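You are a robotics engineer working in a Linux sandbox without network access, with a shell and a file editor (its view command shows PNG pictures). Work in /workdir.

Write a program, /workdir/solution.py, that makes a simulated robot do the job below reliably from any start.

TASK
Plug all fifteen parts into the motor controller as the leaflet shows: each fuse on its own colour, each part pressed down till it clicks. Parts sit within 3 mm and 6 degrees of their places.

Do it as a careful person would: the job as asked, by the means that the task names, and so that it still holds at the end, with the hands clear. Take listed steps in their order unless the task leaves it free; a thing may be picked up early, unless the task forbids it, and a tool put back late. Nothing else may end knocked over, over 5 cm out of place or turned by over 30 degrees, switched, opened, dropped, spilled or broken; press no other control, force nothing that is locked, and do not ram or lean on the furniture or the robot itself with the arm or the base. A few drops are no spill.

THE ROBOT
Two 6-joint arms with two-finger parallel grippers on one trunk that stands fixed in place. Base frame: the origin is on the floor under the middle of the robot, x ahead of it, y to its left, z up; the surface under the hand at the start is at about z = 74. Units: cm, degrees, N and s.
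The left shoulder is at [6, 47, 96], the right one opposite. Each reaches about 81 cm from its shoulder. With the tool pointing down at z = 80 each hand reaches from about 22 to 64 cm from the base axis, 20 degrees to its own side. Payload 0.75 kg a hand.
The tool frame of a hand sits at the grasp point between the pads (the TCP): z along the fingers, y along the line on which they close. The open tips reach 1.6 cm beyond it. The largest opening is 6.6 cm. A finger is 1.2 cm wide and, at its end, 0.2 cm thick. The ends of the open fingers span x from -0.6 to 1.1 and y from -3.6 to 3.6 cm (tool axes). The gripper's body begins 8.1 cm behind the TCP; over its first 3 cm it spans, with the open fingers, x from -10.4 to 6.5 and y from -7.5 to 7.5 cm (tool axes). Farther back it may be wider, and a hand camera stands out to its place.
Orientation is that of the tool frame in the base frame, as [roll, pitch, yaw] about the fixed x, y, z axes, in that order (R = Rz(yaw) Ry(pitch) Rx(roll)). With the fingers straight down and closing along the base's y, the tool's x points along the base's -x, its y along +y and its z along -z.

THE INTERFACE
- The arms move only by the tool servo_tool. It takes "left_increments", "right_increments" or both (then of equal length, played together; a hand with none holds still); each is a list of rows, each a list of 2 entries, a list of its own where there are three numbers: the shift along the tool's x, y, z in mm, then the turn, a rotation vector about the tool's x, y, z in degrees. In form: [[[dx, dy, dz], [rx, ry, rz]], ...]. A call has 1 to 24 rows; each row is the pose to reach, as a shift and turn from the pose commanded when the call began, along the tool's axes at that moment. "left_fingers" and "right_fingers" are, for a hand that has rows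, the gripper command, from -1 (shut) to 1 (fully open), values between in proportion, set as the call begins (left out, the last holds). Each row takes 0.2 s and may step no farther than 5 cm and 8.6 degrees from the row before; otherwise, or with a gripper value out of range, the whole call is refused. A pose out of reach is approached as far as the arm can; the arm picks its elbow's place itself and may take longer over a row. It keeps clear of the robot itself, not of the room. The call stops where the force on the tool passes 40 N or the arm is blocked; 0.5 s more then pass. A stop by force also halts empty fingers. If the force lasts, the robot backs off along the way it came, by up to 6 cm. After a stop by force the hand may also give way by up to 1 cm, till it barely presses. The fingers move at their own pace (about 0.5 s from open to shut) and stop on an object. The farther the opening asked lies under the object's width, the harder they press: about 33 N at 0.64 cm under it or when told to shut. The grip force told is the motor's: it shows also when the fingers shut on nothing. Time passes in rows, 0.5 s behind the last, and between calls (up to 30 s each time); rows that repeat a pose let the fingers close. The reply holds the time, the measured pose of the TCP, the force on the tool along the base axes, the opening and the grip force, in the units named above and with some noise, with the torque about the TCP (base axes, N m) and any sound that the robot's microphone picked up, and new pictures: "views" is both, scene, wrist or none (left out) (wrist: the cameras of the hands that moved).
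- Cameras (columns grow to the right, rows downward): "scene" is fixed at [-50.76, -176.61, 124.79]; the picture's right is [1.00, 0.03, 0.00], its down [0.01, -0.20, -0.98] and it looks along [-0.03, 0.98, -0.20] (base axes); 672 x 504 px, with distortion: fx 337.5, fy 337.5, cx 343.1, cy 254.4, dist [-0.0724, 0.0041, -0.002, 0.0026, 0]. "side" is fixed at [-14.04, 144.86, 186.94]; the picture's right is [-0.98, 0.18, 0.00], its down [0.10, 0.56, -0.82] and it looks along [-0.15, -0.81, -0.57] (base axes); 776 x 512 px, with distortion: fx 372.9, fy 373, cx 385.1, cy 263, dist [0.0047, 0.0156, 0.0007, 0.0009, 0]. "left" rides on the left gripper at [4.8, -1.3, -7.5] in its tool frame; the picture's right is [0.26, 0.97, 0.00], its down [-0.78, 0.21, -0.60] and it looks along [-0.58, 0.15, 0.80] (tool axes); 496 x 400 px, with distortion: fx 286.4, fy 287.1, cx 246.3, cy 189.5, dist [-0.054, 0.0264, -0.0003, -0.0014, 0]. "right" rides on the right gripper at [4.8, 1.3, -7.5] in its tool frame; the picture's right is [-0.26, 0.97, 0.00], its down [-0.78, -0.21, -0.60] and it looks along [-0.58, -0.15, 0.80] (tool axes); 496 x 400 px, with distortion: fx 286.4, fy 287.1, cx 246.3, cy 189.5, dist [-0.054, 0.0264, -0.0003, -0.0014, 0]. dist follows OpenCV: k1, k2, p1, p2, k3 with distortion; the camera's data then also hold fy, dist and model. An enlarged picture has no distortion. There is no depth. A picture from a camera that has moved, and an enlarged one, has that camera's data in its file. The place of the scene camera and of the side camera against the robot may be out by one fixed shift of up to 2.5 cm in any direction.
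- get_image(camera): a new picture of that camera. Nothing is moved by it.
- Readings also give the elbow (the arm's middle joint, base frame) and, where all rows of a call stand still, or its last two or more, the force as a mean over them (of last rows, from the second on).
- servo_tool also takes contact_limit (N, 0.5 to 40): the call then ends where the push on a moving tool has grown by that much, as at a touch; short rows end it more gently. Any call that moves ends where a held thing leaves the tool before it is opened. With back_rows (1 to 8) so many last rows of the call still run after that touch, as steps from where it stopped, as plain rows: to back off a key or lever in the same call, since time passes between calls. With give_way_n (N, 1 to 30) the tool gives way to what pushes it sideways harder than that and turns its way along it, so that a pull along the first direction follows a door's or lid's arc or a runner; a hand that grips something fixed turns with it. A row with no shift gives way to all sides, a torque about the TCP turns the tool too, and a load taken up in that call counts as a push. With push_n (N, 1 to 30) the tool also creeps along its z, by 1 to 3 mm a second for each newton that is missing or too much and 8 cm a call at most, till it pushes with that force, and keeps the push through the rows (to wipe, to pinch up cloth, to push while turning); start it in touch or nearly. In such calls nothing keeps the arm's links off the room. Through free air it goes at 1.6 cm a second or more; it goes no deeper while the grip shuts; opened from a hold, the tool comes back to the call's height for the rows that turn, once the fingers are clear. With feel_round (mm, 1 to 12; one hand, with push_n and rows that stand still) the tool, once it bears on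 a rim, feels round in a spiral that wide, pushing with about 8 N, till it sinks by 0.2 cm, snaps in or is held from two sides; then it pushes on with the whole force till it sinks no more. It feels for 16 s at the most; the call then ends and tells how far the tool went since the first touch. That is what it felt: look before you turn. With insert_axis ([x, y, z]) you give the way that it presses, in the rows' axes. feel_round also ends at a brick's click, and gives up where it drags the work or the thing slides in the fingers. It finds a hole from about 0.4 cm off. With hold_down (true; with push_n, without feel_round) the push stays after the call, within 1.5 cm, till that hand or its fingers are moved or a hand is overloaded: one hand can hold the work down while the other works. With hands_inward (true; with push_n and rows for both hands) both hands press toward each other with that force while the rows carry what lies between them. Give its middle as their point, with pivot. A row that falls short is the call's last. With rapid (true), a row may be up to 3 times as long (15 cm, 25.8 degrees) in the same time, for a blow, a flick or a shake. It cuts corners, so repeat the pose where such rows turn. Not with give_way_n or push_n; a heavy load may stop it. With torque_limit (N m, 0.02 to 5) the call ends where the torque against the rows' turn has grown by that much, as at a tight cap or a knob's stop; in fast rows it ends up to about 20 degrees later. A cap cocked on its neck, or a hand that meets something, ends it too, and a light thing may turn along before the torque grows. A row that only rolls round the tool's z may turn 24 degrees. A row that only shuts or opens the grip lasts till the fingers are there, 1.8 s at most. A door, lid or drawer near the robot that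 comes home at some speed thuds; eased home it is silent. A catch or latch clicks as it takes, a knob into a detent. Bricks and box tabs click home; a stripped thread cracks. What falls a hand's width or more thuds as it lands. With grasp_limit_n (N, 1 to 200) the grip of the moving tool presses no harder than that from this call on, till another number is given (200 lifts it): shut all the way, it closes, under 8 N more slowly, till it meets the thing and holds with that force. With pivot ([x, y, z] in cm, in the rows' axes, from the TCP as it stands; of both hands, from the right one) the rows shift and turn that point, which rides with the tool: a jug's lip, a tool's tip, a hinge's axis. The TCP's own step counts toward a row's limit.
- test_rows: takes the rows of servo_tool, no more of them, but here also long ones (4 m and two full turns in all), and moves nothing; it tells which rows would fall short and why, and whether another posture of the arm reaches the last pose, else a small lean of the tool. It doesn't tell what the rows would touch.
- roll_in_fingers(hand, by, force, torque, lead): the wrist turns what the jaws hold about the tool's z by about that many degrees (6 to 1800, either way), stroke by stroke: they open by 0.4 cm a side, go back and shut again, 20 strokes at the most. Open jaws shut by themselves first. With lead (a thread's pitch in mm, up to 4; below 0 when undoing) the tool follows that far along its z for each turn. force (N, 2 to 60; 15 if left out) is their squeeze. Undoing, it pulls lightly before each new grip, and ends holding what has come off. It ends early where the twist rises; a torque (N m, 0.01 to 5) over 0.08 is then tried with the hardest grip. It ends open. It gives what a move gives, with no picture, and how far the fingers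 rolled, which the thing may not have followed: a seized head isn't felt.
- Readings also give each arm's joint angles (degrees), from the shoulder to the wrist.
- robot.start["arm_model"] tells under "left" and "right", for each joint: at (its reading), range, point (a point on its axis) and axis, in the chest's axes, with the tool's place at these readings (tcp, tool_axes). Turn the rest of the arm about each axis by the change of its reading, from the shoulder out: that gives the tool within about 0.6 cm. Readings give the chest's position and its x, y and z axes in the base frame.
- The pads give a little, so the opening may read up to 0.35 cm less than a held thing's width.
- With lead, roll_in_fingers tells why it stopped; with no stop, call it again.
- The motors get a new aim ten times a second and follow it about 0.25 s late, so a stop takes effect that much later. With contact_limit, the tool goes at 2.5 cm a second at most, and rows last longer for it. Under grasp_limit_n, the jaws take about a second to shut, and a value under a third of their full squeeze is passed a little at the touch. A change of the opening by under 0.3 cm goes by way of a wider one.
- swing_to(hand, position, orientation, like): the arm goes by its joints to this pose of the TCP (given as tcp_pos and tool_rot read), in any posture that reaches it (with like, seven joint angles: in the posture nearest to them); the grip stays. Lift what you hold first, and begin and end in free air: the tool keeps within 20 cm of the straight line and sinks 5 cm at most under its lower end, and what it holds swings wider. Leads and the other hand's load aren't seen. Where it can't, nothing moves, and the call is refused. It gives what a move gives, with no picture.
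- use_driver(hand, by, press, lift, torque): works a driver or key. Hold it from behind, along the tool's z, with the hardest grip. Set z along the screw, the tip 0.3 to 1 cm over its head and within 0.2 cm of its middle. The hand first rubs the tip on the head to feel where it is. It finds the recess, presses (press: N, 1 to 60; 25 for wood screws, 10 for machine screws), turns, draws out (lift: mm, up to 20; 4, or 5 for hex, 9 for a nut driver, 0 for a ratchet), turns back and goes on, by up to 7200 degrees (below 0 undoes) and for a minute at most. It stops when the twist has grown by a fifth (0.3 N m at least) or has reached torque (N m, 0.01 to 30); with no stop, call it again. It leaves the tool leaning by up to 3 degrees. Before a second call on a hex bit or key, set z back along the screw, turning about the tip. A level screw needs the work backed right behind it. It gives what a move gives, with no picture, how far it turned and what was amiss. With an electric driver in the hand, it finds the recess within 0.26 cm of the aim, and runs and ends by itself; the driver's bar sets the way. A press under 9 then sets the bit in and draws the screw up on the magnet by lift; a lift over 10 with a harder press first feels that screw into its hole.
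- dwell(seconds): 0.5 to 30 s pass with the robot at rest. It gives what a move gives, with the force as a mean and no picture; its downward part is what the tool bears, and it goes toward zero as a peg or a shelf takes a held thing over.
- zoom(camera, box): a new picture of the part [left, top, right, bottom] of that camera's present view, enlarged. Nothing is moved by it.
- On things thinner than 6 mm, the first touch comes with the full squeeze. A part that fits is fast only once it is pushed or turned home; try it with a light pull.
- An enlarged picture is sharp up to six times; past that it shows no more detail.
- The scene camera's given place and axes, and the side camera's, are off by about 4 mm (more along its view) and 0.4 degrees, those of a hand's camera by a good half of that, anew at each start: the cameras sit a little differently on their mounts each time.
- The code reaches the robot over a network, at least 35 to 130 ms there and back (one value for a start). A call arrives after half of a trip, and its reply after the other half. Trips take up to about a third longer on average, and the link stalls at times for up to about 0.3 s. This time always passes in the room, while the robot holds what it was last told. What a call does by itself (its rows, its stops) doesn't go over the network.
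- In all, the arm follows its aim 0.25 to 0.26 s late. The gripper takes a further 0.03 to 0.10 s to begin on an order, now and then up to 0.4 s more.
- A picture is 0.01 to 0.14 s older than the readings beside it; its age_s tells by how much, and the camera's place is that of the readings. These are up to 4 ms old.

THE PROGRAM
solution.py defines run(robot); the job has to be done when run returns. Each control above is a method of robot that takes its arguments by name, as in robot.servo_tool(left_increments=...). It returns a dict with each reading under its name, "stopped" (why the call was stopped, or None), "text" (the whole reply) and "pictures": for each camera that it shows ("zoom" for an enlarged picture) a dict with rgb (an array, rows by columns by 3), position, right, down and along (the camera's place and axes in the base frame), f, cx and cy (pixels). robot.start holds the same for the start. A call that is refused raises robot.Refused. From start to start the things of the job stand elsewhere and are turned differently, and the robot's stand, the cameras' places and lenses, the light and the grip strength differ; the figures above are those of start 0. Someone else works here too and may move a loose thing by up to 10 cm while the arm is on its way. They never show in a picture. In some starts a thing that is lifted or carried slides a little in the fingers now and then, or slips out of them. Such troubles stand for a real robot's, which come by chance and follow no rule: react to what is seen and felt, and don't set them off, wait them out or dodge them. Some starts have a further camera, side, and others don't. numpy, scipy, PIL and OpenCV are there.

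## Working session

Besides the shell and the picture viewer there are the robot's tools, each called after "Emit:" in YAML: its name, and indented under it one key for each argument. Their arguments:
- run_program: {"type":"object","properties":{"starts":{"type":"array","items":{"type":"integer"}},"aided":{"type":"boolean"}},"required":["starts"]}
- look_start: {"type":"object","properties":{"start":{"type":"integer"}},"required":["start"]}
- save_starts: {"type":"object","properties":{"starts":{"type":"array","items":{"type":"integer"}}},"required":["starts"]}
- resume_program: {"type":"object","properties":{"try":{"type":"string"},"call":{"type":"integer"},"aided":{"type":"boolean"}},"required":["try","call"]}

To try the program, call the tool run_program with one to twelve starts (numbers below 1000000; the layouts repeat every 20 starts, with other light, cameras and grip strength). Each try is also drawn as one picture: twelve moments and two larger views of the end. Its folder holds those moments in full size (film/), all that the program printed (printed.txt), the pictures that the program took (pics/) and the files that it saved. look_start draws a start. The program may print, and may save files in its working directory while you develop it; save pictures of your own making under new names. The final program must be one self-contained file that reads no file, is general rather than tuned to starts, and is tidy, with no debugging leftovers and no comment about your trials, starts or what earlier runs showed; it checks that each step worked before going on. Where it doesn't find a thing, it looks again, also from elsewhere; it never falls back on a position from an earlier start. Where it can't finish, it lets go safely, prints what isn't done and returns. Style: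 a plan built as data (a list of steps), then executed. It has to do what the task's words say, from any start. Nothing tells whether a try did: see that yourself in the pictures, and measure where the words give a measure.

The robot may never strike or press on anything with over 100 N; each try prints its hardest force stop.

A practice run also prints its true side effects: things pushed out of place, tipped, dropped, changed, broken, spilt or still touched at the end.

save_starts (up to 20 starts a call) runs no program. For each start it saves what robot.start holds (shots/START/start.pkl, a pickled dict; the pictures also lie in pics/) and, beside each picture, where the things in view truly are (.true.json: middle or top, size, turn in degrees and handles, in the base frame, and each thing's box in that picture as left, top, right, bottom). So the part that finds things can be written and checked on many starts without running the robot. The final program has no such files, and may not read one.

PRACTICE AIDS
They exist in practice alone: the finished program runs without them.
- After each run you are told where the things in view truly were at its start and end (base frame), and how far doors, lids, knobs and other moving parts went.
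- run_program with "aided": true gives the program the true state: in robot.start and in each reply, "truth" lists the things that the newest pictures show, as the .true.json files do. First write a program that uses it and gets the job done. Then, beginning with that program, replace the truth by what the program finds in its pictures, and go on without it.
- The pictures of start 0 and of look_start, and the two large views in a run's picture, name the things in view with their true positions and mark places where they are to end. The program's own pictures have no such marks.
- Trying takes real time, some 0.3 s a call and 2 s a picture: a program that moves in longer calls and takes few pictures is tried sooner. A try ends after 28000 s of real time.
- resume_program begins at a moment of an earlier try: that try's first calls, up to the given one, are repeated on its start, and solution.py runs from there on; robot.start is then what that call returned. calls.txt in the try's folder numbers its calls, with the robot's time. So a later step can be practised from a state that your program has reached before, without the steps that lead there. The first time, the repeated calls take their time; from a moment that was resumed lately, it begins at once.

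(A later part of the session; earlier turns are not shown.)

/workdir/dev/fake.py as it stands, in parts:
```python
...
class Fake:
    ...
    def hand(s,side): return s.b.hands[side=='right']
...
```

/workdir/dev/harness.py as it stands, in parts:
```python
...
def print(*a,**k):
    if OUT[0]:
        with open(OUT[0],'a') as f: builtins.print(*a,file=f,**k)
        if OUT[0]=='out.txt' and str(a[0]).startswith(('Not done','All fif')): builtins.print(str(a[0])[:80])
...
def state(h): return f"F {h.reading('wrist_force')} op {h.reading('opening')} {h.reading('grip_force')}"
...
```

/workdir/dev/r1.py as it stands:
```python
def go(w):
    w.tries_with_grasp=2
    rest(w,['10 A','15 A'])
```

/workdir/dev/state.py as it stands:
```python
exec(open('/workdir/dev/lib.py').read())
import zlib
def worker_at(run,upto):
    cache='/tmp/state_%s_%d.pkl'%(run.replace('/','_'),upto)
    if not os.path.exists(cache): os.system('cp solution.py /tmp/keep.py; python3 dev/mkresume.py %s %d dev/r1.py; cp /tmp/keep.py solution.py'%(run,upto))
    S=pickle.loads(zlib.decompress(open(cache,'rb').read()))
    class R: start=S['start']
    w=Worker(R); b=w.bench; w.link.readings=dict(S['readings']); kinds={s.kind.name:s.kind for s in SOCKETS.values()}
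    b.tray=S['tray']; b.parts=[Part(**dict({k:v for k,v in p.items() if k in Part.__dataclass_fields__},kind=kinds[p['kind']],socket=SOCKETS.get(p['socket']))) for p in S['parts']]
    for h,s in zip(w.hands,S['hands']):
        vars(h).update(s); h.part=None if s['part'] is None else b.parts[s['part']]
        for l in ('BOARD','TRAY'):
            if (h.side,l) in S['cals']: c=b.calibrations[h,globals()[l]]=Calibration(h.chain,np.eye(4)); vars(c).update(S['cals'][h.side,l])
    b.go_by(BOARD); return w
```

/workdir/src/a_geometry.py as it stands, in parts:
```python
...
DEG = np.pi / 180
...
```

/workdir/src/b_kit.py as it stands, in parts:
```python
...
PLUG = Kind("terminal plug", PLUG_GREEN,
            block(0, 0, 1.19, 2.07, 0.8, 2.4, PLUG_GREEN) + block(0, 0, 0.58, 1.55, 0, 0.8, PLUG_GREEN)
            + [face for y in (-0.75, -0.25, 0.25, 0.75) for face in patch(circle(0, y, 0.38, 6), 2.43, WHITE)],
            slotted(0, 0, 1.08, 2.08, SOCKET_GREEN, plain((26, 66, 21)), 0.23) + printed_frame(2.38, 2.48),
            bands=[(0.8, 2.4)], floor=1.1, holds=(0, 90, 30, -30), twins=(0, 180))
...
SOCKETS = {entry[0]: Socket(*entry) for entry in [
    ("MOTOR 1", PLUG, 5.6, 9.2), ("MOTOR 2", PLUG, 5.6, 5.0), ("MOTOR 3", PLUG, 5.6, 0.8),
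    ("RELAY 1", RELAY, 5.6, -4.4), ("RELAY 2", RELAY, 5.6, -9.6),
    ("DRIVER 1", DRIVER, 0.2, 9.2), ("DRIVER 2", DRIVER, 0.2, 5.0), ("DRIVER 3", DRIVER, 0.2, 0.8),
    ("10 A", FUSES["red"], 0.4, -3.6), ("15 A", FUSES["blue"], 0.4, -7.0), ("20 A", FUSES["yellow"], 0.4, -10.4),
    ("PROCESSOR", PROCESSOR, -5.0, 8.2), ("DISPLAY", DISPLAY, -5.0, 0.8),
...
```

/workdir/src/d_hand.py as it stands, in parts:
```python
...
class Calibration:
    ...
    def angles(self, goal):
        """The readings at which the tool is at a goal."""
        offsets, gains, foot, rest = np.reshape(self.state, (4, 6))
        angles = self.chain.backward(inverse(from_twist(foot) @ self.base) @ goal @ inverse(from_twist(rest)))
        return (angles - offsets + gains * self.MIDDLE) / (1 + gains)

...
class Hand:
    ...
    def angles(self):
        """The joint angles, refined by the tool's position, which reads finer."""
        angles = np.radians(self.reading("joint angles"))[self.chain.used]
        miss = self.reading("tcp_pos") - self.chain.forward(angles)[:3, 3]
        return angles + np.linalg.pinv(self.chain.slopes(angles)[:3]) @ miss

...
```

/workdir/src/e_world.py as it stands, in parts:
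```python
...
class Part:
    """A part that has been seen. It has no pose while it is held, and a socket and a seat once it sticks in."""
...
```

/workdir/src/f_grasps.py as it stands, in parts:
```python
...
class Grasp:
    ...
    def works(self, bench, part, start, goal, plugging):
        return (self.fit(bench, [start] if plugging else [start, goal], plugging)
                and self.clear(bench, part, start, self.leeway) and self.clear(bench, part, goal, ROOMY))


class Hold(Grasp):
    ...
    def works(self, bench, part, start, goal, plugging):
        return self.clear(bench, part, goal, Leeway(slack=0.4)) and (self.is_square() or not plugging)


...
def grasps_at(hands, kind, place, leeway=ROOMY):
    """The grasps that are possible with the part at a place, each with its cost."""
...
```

```bash
cd /workdir && cat src/c_vision.py
```

```text
# ---------------------------------------------------------------------------
# Vision: draw the model as a camera would see it, and fit its edges to the picture
# ---------------------------------------------------------------------------

NEAR = 0.8
SWEEP_FROM = 26
UNLIKE = 12.0
SHEEN, USUAL_SURROUNDINGS = 0.2, np.array([115, 100, 82])


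def tones(rgb):
    """Colours, scaled so that light, shade and gloss count for little."""
    rgb = np.asarray(rgb, np.float32) + 20
    logs = np.log(rgb + rgb.mean(-1, keepdims=True))
    brightness = logs.mean(-1, keepdims=True)
    return (logs - brightness) / 0.065 + brightness / 0.55


def unlikeness(tones_a, tones_b):
    return np.minimum(np.sum((tones_a - tones_b) ** 2, -1), UNLIKE)


class View:
    """An undistorted picture, the pose of its camera, and the items that were in the hands at the time."""

    def __init__(self, picture, camera):
        self.smooth = cv2.GaussianBlur(picture["rgb"].astype(np.float32), (0, 0), 0.8)
        self.height, self.width = self.smooth.shape[:2]
        self.f = picture["f"]
        self.centre = np.array([picture["cx"], picture["cy"]])
        self.camera = camera
        self.foreground = []

    def around(self, point, radius):
        """The part of the view that shows a ball; None if its middle is out of sight."""
        local = apply(inverse(self.camera), point)
        if local[2] < NEAR or not self.inside(self.pixels(local)):
            return None
        half = radius * self.f / local[2] + 12
        left, top = np.maximum(self.pixels(local) - half, 0).astype(int)
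        right, bottom = (self.pixels(local) + half).astype(int)
        part = copy(self)
        part.smooth, part.centre = self.smooth[top:bottom, left:right], self.centre - [left, top]
        part.height, part.width = part.smooth.shape[:2]
        return part

    def shrunk(self, factor):
        small = copy(self)
        small.smooth = cv2.resize(self.smooth, None, fx=factor, fy=factor, interpolation=cv2.INTER_AREA)
        small.f, small.centre = self.f * factor, (self.centre + 0.5) * factor - 0.5
        small.height, small.width = small.smooth.shape[:2]
        return small

    def pixels(self, local):
        return local[..., :2] / local[..., 2:] * self.f + self.centre

    def project(self, points):
        return self.pixels(apply(inverse(self.camera), points))

    def on_level(self, pixels, z):
        """Where the rays through these pixels meet the level plane at z."""
        flat = (np.asarray(pixels, float) - self.centre) / self.f
        rays = np.concatenate([flat, np.ones_like(flat[..., :1])], -1) @ self.camera[:3, :3].T
        return self.camera[:3, 3] + rays * (z - self.camera[2, 3]) / np.minimum(rays[..., 2:], -1e-6)

    def inside(self, pixels, margin=0):
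        return np.all((pixels >= margin) & (pixels <= [self.width - 1 - margin, self.height - 1 - margin]), -1)


def clipped(corners):
    """The part of a polygon that lies in front of the camera."""
    result = []
    for a, b in zip(corners, np.roll(corners, -1, 0)):
        if a[2] >= NEAR:
            result.append(a)
        if (a[2] >= NEAR) != (b[2] >= NEAR):
            result.append(a + (b - a) * (NEAR - a[2]) / (b[2] - a[2]))
    return np.array(result)


class Drawing:
    """Which face of which item shows at each pixel of a view. An item is (shape, pose)."""

    def __init__(self, view, items):
        self.view, self.items = view, items
        self.face = np.full((view.height, view.width), -1, np.int32)
        self.nearness = np.zeros(self.face.shape, np.float32)
        self.offsets = np.r_[0, np.cumsum([len(shape.paints) for shape, _ in items])]
        self.colours = np.vstack([shape.colours(frame) for shape, frame in items] + [[np.nan] * 3])
        self.planes = np.zeros((len(self.colours), 3))
        self.columns = ((np.arange(view.width) - view.centre[0]) / view.f).astype(np.float32)
        self.rows = ((np.arange(view.height) - view.centre[1]) / view.f).astype(np.float32)[:, None]
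        for (shape, frame), offset in zip(items, self.offsets):
            self._draw(shape, inverse(view.camera) @ frame, offset)
        self.gain = self._gain()
        self.sheen = SHEEN * (view.smooth[::6, ::6].mean((0, 1)) - USUAL_SURROUNDINGS * self.gain)
        self.colours = self.lit(self.colours)

    def _draw(self, shape, local, offset):
        view, first = self.view, shape.first
        points = apply(local, shape.points)
        normals = shape.normals @ local[:3, :3].T
        distance = np.sum(normals * points[first[:-1]], 1)
        pixels = view.pixels(np.c_[points[:, :2], np.maximum(points[:, 2], 1e-3)])
        cut = np.minimum.reduceat(points[:, 2], first[:-1]) < NEAR
        ahead = np.maximum.reduceat(points[:, 2], first[:-1]) > NEAR
        within = np.all((np.maximum.reduceat(pixels, first[:-1]) >= 0)
                        & (np.minimum.reduceat(pixels, first[:-1]) < [view.width, view.height]), 1)
        for face in np.flatnonzero((distance < -1e-3) & ahead & (within | cut)):
            span = slice(first[face], first[face + 1])
            outline = view.pixels(clipped(points[span])) if cut[face] else pixels[span]
            left, top = np.maximum(np.floor(outline.min(0)), 0).astype(int)
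            right, bottom = np.minimum(np.ceil(outline.max(0)) + 1, [view.width, view.height]).astype(int)
            if left >= right or top >= bottom:
                continue
            mask = np.zeros((bottom - top, right - left), np.uint8)
            cv2.fillPoly(mask, [np.round((outline - [left, top]) * 16).astype(np.int32)], 1, shift=4)
            plane = self.planes[offset + face] = normals[face] / distance[face]
            a, b, c = plane.astype(np.float32)
            nearness = a * self.columns[left:right] + (b * self.rows[top:bottom] + c)
            nearness = np.minimum(nearness, np.float32(1 / max(points[span, 2].min(), NEAR)))
            shows = (nearness > self.nearness[top:bottom, left:right]) & mask.view(bool)
            np.copyto(self.nearness[top:bottom, left:right], nearness, where=shows)
            np.copyto(self.face[top:bottom, left:right], offset + face, where=shows)

    def _gain(self):
        """The picture's brightness and colour cast against the model's colours."""
        drawn = self.colours[self.face[::6, ::6]].reshape(-1, 3)
        usable = drawn.sum(1) > 150
        if usable.sum() < 20:
            return np.ones(3)
        return np.median(self.view.smooth[::6, ::6].reshape(-1, 3)[usable] / drawn[usable], 0)

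    def lit(self, colours):
        """Colours in this picture's light, with the sheen of the surroundings on them."""
        return np.clip(colours * self.gain + self.sheen, 0, 255)

    def mask(self, item):
        """The pixels that lie well inside an item's outline."""
        shows = (self.face >= self.offsets[item]) & (self.face < self.offsets[item + 1])
        return cv2.erode(shows.astype(np.uint8), np.ones((3, 3))) > 0

    def misfit(self):
        """How unlike the picture each pixel is; not a number where the model gives no colour."""
        return unlikeness(tones(self.view.smooth), tones(cv2.GaussianBlur(self.colours[self.face], (5, 5), 1.4)))

    def face_at(self, pixels):
        at = np.round(pixels).astype(int)
        return self.face[at[:, 1], at[:, 0]]

    def edge_points(self, item, spacing):
        """Points on the item's visible edges: places, normals in the picture, colour steps."""
        view, (shape, frame), offset = self.view, self.items[item], self.offsets[item]
        points = apply(inverse(view.camera) @ frame, shape.points)
        edges = np.flatnonzero(self.planes[offset + shape.face_of].any(1))
        start, end = points[edges], points[shape.next[edges]]
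        ahead = np.maximum(start[:, 2], end[:, 2]) > NEAR + 0.1
        edges, start, end = edges[ahead], start[ahead], end[ahead]
        for near, far in ((start, end), (end, start)):
            cut = near[:, 2] < NEAR
            near[cut] += (far[cut] - near[cut]) * (NEAR - near[cut, 2:]) / (far[cut, 2:] - near[cut, 2:])
        along = view.pixels(end) - view.pixels(start)
        counts = (length(along) / spacing).astype(int)
        edge = np.repeat(np.arange(len(edges)), counts)
        share = ((np.arange(len(edge)) - np.repeat(np.cumsum(counts) - counts, counts) + 1) / (counts[edge] + 1))
        share = share * start[edge, 2] / (share * start[edge, 2] + (1 - share) * end[edge, 2])
        local = start[edge] + (end[edge] - start[edge]) * share[:, None]
        keep = view.inside(view.pixels(local), 6)
        edge, local = edge[keep], local[keep]
        pixels = view.pixels(local)
        normals = along[edge][:, ::-1] * [-1, 1] / length(along[edge])[:, None]
        own = offset + shape.face_of[edges[edge]]
        other = self.face_at(pixels + 1.6 * normals)
        behind = np.sum(self.planes[other] * local, 1)
        steps = tones(self.colours[other]) - tones(self.colours[own])
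        keep = (self.face_at(pixels - 1.6 * normals) == own) & (behind < 1.0001) & (length(steps) > 0.6)
        return apply(view.camera, local[keep]), normals[keep], steps[keep]


class Edges:
    """Edge points of the model, each with the likeliest matching edges in the picture."""

    def __init__(self, drawing, movers, reach, spacing):
        view = self.view = drawing.view
        found = [drawing.edge_points(item, spacing) for item in movers]
        self.points, self.normals, steps = (np.vstack(part) for part in zip(*found))
        self.pixels = view.project(self.points)
        self.offsets = self.scores = np.zeros((len(self.points), 1))
        self.weights = np.minimum(length(steps) / 2.5, 1)
        if len(self.points):
            (self._sweep if reach >= SWEEP_FROM else self._search)(steps, reach)

    def _sweep(self, steps, reach):
        """Shift all points together over the picture, and take the shift at which most of them meet edges."""
        small = tones(cv2.GaussianBlur(self.view.smooth, (0, 0), 2.0)[::2, ::2])
        slopes = np.concatenate(np.gradient(small, axis=(1, 0)), -1)
        half = reach // 2
        slopes = np.pad(slopes / (length(slopes)[..., None] + 0.2), ((half, half), (half, half), (0, 0)))
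        patterns = (self.normals[:, :, None] * unit(steps)[:, None]).reshape(-1, 6) * self.weights[:, None]
        some = slice(None, None, len(patterns) // 400 + 1)
        total = sum(np.maximum(slopes[row:row + 2 * half + 1, column:column + 2 * half + 1] @ pattern, 0) ** 2
                    for (column, row), pattern in zip(np.round(self.pixels[some] / 2).astype(int),
                                                      patterns[some].astype(np.float32)))
        shifts = np.stack(np.meshgrid(*[np.arange(-half, half + 1) * 2] * 2), -1)
        best = shifts.reshape(-1, 2)[np.argmax(total * (1 - 0.15 * length(shifts) / reach))]
        self.offsets = (self.normals @ best)[:, None]
        self.scores = np.ones_like(self.offsets)

    def _search(self, steps, reach):
        """Look along each point's normal for steps of the expected colour."""
        offsets = np.arange(-reach - 3, reach + 4)
        lines = self.pixels[:, None] + self.normals[:, None] * offsets[:, None]
        sideways = self.normals[:, None, ::-1] * [1, -1]
        profile = tones(np.mean([cv2.remap(self.view.smooth, (lines + side * sideways).astype(np.float32), None,
                                           cv2.INTER_LINEAR, borderMode=cv2.BORDER_REPLICATE)
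                                 for side in (-1.5, 0, 1.5)], 0))
        size = length(steps)[:, None]
        change = profile[:, 2:] - profile[:, :-2]
        slope = np.einsum("ntc,nc->nt", change, steps / size)
        before, at, after = slope[:, 1:-3], slope[:, 2:-2], slope[:, 3:-1]
        wide = profile[:, 5:-1] - profile[:, 1:-5]
        likeness = np.clip((before + after) / (length(wide) + 0.04), 0, 1) ** 4
        scores = np.clip((before + after - 0.15) / (0.5 * size), 0, 1) * likeness * ((at > before) & (at >= after))
        peaks = offsets[3:-3] + 0.5 * (after - before) / np.maximum(2 * at - before - after, 1e-3)
        best = np.argsort(-scores, 1)[:, :4]
        self.scores = np.take_along_axis(scores, best, 1)
        self.offsets = np.where(self.scores > 0, np.take_along_axis(peaks, best, 1), 0)

    def match(self, motion, anchor, blur):
        """After a motion: each point's miss in pixels, its match, and its slope per twist at the anchor."""
        camera = self.view.camera
        points = apply(motion, self.points)
        local = apply(inverse(camera), points)
        misses = self.offsets - np.sum((self.view.pixels(local) - self.pixels) * self.normals, 1)[:, None]
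        chances = self.scores * np.exp(-0.5 * (misses / blur) ** 2)
        total = chances.sum(1)
        inward = -np.sum(self.normals * local[:, :2], 1) / local[:, 2]
        slope = np.c_[self.normals, inward] * self.view.f / local[:, 2:] @ camera[:3, :3].T @ anchor[:3, :3]
        slope = np.c_[slope, np.cross(apply(inverse(anchor), points), slope)]
        return (chances * misses).sum(1) / (total + 1e-9), total / (total + 0.15) * 1.15, slope


@dataclass
class Fit:
    motion: np.ndarray
    score: float
    points: int
    information: np.ndarray


def align(scenes, movers, anchor, freedom, reaches=(10, 4), spacing=5):
    """Find the rigid motion that lays some items' edges on those in the pictures.

    scenes: (view, items) pairs; movers: the items that move; freedom: covariance of the
    motion in the anchor's frame; reaches: how many pixels are searched, pass by pass.
    """
    prior = np.linalg.inv(freedom)
    twist, score, count, information = np.zeros(6), 0.0, 0, prior
    motion = np.eye(4)
    for reach in reaches:
        undo = inverse(motion)
        sets = [Edges(Drawing(view, [(shape, motion @ frame if i in movers else frame)
                                     for i, (shape, frame) in enumerate(items)]), movers, reach, spacing)
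                for view, items in scenes]
        weights = np.concatenate([edges.weights for edges in sets])
        count = len(weights)
        if count < 8:
            return Fit(np.eye(4), 0.0, count, prior)
        sharpest = 20.0 if reach >= SWEEP_FROM else 1.0
        for blur in np.r_[np.geomspace(reach * 0.6, sharpest, 4 + int(reach / sharpest) // 2), sharpest, sharpest]:
            matches = [edges.match(motion @ undo, anchor @ shift(*twist[:3]), blur) for edges in sets]
            misses, match, slope = (np.concatenate(part) for part in zip(*matches))
            weighted = slope.T * (match * weights / blur ** 2)
            information = weighted @ slope + prior
            step = np.linalg.solve(information, weighted @ misses - prior @ twist)
            twist = to_twist(moved(from_twist(twist), step))
            motion = anchor @ from_twist(twist) @ inverse(anchor)
        score = float(np.minimum(match, 1) @ weights / weights.sum())
    return Fit(motion, score, count, information)
```

```bash
cd /workdir && grep -h "==" runs/039_start41/out.txt | head -12; for s in 43 45 46 47 48 49 50 51 52 53 54; do echo "--$s"; grep -h "== MOTOR" runs/039_start$s/out.txt | head -9; done; cat dev/t_grasp.py; ls /tmp/state_*
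```

```text
31 == MOTOR 1 t 49 r 0 30 [  8. -17.] -> mat [0. 0. 0.] c13
57 == MOTOR 1 t 81 l 0 45 [-11.   0.] -> seat [0. 0. 0.] c5
95 == MOTOR 2 t 126 r 0 25 [  8. -22.] -> mat [ 0.  0. 30.] c108
120 == MOTOR 2 t 162 r 0 25 [-11.   0.] -> mat [ 0.  0. 30.] c108
145 == MOTOR 2 t 194 r 0 25 [-11.   0.] -> mat [ 0.  0. 30.] c108
170 == MOTOR 2 t 225 r 0 25 [-11.   0.] -> mat [ 0.  0. 30.] c108
194 == MOTOR 2 t 254 r 0 25 [-11.   0.] -> mat [ 0.  0. 30.] c108
219 == MOTOR 2 t 286 r 0 25 [-11.   0.] -> mat [ 0.  0. 30.] c108
243 == MOTOR 2 t 317 r 0 25 [-11.   0.] -> mat [ 0.  0. 30.] c108
276 == MOTOR 2 t 361 r 0 25 [-11.   0.] -> mat [ 0.  0. 30.] c108
300 == MOTOR 2 t 393 r 0 25 [-11.   0.] -> mat [ 0.  0. 30.] c108
324 == MOTOR 2 t 426 r 0 25 [-11.   0.] -> mat [ 0.  0. 30.] c108
--43
31 == MOTOR 1 t 46 r 0 30 [  8. -17.] -> mat [0. 0. 0.] c10
56 == MOTOR 1 t 75 l 0 40 [-11.  -0.] -> seat [0. 0. 0.] c2
100 == MOTOR 2 t 124 r 0 25 [  8. -22.] -> mat [0. 0. 0.] c16
126 == MOTOR 2 t 158 l 0 50 [-11.  -0.] -> seat [0. 0. 0.] c8
170 == MOTOR 3 t 207 r 0 25 [  8. -27.] -> mat [ 0.  0. 60.] c21
214 == MOTOR 3 t 260 r 0 110 [-11.   1.] -> mat [-24.  88.  24.] c208
240 == MOTOR 3 t 316 r 0 115 [-12.  -1.] -> mat [-23.  88.  22.] c208
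264 == MOTOR 3 t 348 r 0 115 [-12.  -1.] -> mat [-22.  87.  22.] c207
288 == MOTOR 3 t 378 r 0 115 [-12.  -1.] -> mat [-22.  87.  22.] c207
--45
31 == MOTOR 1 t 44 r 0 30 [  8. -17.] -> mat [0. 0. 0.] c11
56 == MOTOR 1 t 73 l 0 40 [-11.   0.] -> seat [0. 0. 0.] c2
96 == MOTOR 2 t 116 r 0 25 [  8. -22.] -> mat [0. 0. 0.] c16
120 == MOTOR 2 t 148 l 0 50 [-11.   0.] -> seat [0. 0. 0.] c9
161 == MOTOR 3 t 196 r 30 50 [  8. -27.] -> seat [0. 0. 0.] c17
--46
31 == MOTOR 1 t 46 r 0 30 [  8. -17.] -> mat [0. 0. 0.] c12
56 == MOTOR 1 t 77 l 0 40 [-11.  -0.] -> seat [0. 0. 0.] c4
94 == MOTOR 2 t 122 r 0 25 [  8. -22.] -> mat [0. 0. 0.] c19
120 == MOTOR 2 t 156 l 0 50 [-11.  -0.] -> seat [0. 0. 0.] c11
160 == MOTOR 3 t 200 r 30 50 [  8. -27.] -> seat [0. 0. 0.] c17
--47
31 == MOTOR 1 t 51 r 0 30 [  8. -17.] -> mat [0. 0. 0.] c11
56 == MOTOR 1 t 82 l 0 40 [-11.   0.] -> seat [0. 0. 0.] c3
104 == MOTOR 2 t 132 r 0 25 [  8. -22.] -> mat [0. 0. 0.] c17
129 == MOTOR 2 t 167 l 0 50 [-11.   0.] -> seat [0. 0. 0.] c9
171 == MOTOR 3 t 214 r 0 25 [  8. -27.] -> mat [ 0.  0. 60.] c22
196 == MOTOR 3 t 247 r 30 45 [-11.   0.] -> seat [0. 0. 0.] c14
--48
31 == MOTOR 1 t 45 r 0 30 [  8. -17.] -> mat [0. 0. 0.] c10
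58 == MOTOR 1 t 75 l 0 40 [-11.   0.] -> seat [0. 0. 0.] c2
100 == MOTOR 2 t 119 r 0 25 [  8. -22.] -> mat [0. 0. 0.] c16
126 == MOTOR 2 t 153 l 0 50 [-11.   0.] -> seat [0. 0. 0.] c9
166 == MOTOR 3 t 200 r 0 25 [  8. -27.] -> mat [ 0.  0. 60.] c21
192 == MOTOR 3 t 234 r 30 45 [-11.   0.] -> seat [0. 0. 0.] c13
--49
31 == MOTOR 1 t 47 r 0 30 [  8. -17.] -> mat [0. 0. 0.] c11
56 == MOTOR 1 t 76 l 0 40 [-11.   0.] -> seat [0. 0. 0.] c3
96 == MOTOR 2 t 121 r 0 25 [  8. -22.] -> mat [0. 0. 0.] c18
121 == MOTOR 2 t 153 l 0 50 [-11.   0.] -> seat [0. 0. 0.] c11
160 == MOTOR 3 t 200 r 0 25 [  8. -27.] -> mat [ 0.  0. 60.] c21
185 == MOTOR 3 t 233 r 30 45 [-11.   0.] -> seat [0. 0. 0.] c13
--50
31 == MOTOR 1 t 46 r 0 30 [  8. -17.] -> mat [0. 0. 0.] c11
55 == MOTOR 1 t 74 l 0 40 [-11.   0.] -> seat [0. 0. 0.] c3
93 == MOTOR 2 t 118 r 0 25 [  8. -22.] -> mat [0. 0. 0.] c18
117 == MOTOR 2 t 150 l 0 50 [-11.   0.] -> seat [0. 0. 0.] c10
164 == MOTOR 3 t 199 r 30 50 [  8. -27.] -> seat [0. 0. 0.] c17
--51
31 == MOTOR 1 t 47 r 0 30 [  8. -17.] -> mat [0. 0. 0.] c11
56 == MOTOR 1 t 77 l 0 40 [-11.   0.] -> seat [0. 0. 0.] c2
98 == MOTOR 2 t 121 r 0 25 [  8. -22.] -> mat [0. 0. 0.] c17
122 == MOTOR 2 t 153 l 0 50 [-11.   0.] -> seat [0. 0. 0.] c9
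209 == MOTOR 3 t 252 r 30 50 [  8. -27.] -> seat [0. 0. 0.] c17
--52
31 == MOTOR 1 t 47 r 0 30 [  8. -17.] -> mat [0. 0. 0.] c11
57 == MOTOR 1 t 81 l 0 40 [-11.  -0.] -> seat [0. 0. 0.] c3
98 == MOTOR 2 t 129 r 0 25 [  8. -22.] -> mat [0. 0. 0.] c17
123 == MOTOR 2 t 164 l 0 50 [-11.  -0.] -> seat [0. 0. 0.] c10
172 == MOTOR 3 t 224 r 30 50 [  8. -27.] -> seat [0. 0. 0.] c17
--53
31 == MOTOR 1 t 43 r 0 25 [  8. -17.] -> mat [0. 0. 0.] c11
55 == MOTOR 1 t 72 l 0 40 [-11.   0.] -> seat [0. 0. 0.] c2
98 == MOTOR 2 t 118 r 0 25 [  8. -22.] -> mat [0. 0. 0.] c17
124 == MOTOR 2 t 153 l 0 50 [-11.   0.] -> seat [0. 0. 0.] c9
164 == MOTOR 3 t 198 r 0 25 [  8. -27.] -> mat [ 0.  0. 60.] c20
189 == MOTOR 3 t 231 r 30 45 [-11.   0.] -> seat [0. 0. 0.] c12
--54
31 == MOTOR 1 t 50 r 0 30 [  8. -17.] -> mat [0. 0. 0.] c10
57 == MOTOR 1 t 84 l 0 40 [-11.   0.] -> seat [0. 0. 0.] c2
99 == MOTOR 2 t 133 r 0 25 [  8. -22.] -> mat [0. 0. 0.] c15
125 == MOTOR 2 t 169 l 0 50 [-11.   0.] -> seat [0. 0. 0.] c8
163 == MOTOR 3 t 214 r 0 25 [  8. -27.] -> mat [ 0.  0. 60.] c20
189 == MOTOR 3 t 250 r 30 45 [-11.   0.] -> seat [0. 0. 0.] c12
exec(open('/workdir/dev/drops.py').read())
import multiprocessing as mp,re
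F=pickle.load(open('/tmp/found_close.pkl','rb')); CASES=[(n['name'],n['K'],F[n['name']][0]) for n in samples() if n['name'] not in('25.3','27.11','27.13')]
for run in ('25','26','27','28'):
    seen=set()
    for l in open('/workdir/runs/036_start%s/out.txt'%run):
        if ' find ' in l and '[' in l: last=l
        if 'no way to take' in l and l not in seen:
            seen.add(l); v=np.array([float(x) for x in re.findall(r'-?\d+\.?\d*',last.split('[')[1])]); CASES.append(('x'+run,KINDS[l.strip().split('take the ')[1]],from_twist(v*[1,1,1,DEG,DEG,DEG])))
B=nominal(); P=list(B.parts)
def setup(i):
    name,K,p=CASES[i]; socks=list(SOCKETS.values()); s=[s for s in socks if s.kind is K]; s=s[i%len(s)]; parts=[copy(q) for q in P]
    for t in socks[:socks.index(s)+1]:
        q=max((q for q in parts if q.kind is t.kind and not q.socket),key=lambda q:q.pose[1,3]); q.socket,q.pose=t,t.seat
    q.socket,q.pose,q.strayed=None,p,True; B.parts=[r for r in parts if r is q or length(r.middle()-q.middle())>(r.kind.radius+K.radius)*.75]; return q,s
def one(i):
    q,s=setup(i); t=time.process_time(); 
    for lw in (ROOMY,TIGHT,CRAMPED):
        m=next_move(B,q,grasps_at(B.hands,q.kind,q.pose,lw),s)
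        if m.grasp: break
    return m.cost,time.process_time()-t,m.grasp and (m.grasp.hand.side[0],m.grasp.yaw,m.grasp.tilt)
if sys.argv[0].endswith('t_grasp.py'):
    with mp.Pool(2) as p: R=p.map(one,range(len(CASES)),1)
    for i,((name,K,p),(c,t,g)) in enumerate(zip(CASES,R)):
        if c>100:
            q,s=setup(i); o=grasps_at(B.hands,K,p,CRAMPED); f=[g for _,g in o if g.fit(B,[p],False)]
            print(i,name,K.name,apply(p,K.middle).round(1),'up',p[2,:3],'cost %.0f'%c,g,'options',len(o),'fit',len(f),'clear',[sum(g.clear(B,q,p,Leeway(.7,sl)) for g in f).item() if f else 0 for sl in (.25,.35,.5)])
    print(sum(c<100 for c,_,_ in R),'of',len(R),'cpu max %.1f'%max(r[1] for r in R))
/tmp/state_025_18_179.pkl
/tmp/state_026_17_69.pkl
/tmp/state_026_17_70.pkl
/tmp/state_032_21_811.pkl
/tmp/state_039_41_95.pkl
/tmp/state_039_43_100.pkl
```

```bash
cd /workdir && cat > /tmp/t6.py <<'EOF'
exec(open('/workdir/dev/state.py').read())
import itertools
for run,upto in (('039/41',95),('039/43',100)):
    w=worker_at(run,upto); b=w.bench
    plugs=[p for p in b.parts if p.kind is PLUG]; others=[p for p in b.parts if p.kind is not PLUG]
    for name in ('MOTOR 1','MOTOR 2','MOTOR 3','RELAY 1','RELAY 2'):
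        s=SOCKETS[name]
        nb={'MOTOR 1':[(),('MOTOR 2',)],'MOTOR 2':[(),('MOTOR 1',),('MOTOR 3',)],'MOTOR 3':[(),('MOTOR 2',)],'RELAY 1':[('MOTOR 3',),('MOTOR 3','RELAY 2')],'RELAY 2':[(),('RELAY 1',)]}[name]
        for there in nb:
            b.parts=others+[Part(SOCKETS[n].kind,SOCKETS[n].seat) for n in there]
            part=Part(s.kind,s.seat)
            opts=sorted(grasps_at(w.hands,s.kind,s.seat),key=lambda o:o[0]); best={}
            for c,g in opts:
                k=(g.hand.side[0],g.yaw%180)
                if k in best: continue
                if g.works(b,part,s.seat,s.seat,True):
                    a=g.hand.calibration.angles(s.seat@g.tool)/DEG
                    best[k]='%s%d/%d c%.1f sh%.0f el%.0f'%(k[0],g.yaw,g.tilt,c,a[1],a[2])
            print(run,name,there,' | '.join(best.values()))
EOF
OMP_NUM_THREADS=1 python3 /tmp/t6.py
```

```text
039/41 MOTOR 1 () l0/45 c3.1 sh61 el52 | l-30/40 c3.9 sh55 el61
039/41 MOTOR 1 ('MOTOR 2',) l0/45 c3.1 sh61 el52 | l-30/40 c3.9 sh55 el61
039/41 MOTOR 2 () l-30/45 c5.7 sh59 el56
039/41 MOTOR 2 ('MOTOR 1',) 
039/41 MOTOR 2 ('MOTOR 3',) l-30/45 c5.7 sh59 el56
039/41 MOTOR 3 () r30/50 c9.8 sh64 el49 | l-30/50 c10.6 sh65 el47
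039/41 MOTOR 3 ('MOTOR 2',) r30/50 c9.8 sh64 el49
039/41 RELAY 1 ('MOTOR 3',) r0/55 c6.6 sh64 el50
039/41 RELAY 1 ('MOTOR 3', 'RELAY 2') r0/55 c6.6 sh64 el50
039/41 RELAY 2 () r0/40 c1.1 sh57 el56
039/41 RELAY 2 ('RELAY 1',) r0/40 c1.1 sh57 el56
039/43 MOTOR 1 () l0/40 c1.3 sh58 el55 | l-30/35 c3.3 sh54 el61
039/43 MOTOR 1 ('MOTOR 2',) l0/40 c1.3 sh58 el55 | l-30/35 c3.3 sh54 el61
039/43 MOTOR 2 () l-30/40 c4.4 sh58 el56 | l0/50 c5.6 sh64 el49
039/43 MOTOR 2 ('MOTOR 1',) l0/50 c5.6 sh64 el49
039/43 MOTOR 2 ('MOTOR 3',) l-30/40 c4.4 sh58 el56 | l0/50 c5.6 sh64 el49
039/43 MOTOR 3 () l-30/45 c7.8 sh62 el49 | r30/45 c8.8 sh64 el47
039/43 MOTOR 3 ('MOTOR 2',) r30/45 c8.8 sh64 el47
039/43 RELAY 1 ('MOTOR 3',) r0/50 c4.6 sh62 el51
039/43 RELAY 1 ('MOTOR 3', 'RELAY 2') r0/50 c4.6 sh62 el51
039/43 RELAY 2 () r0/35 c0.7 sh57 el55 | r90/50 c11.9 sh66 el42
039/43 RELAY 2 ('RELAY 1',) r0/35 c0.7 sh57 el55 | r90/50 c11.9 sh66 el42
```

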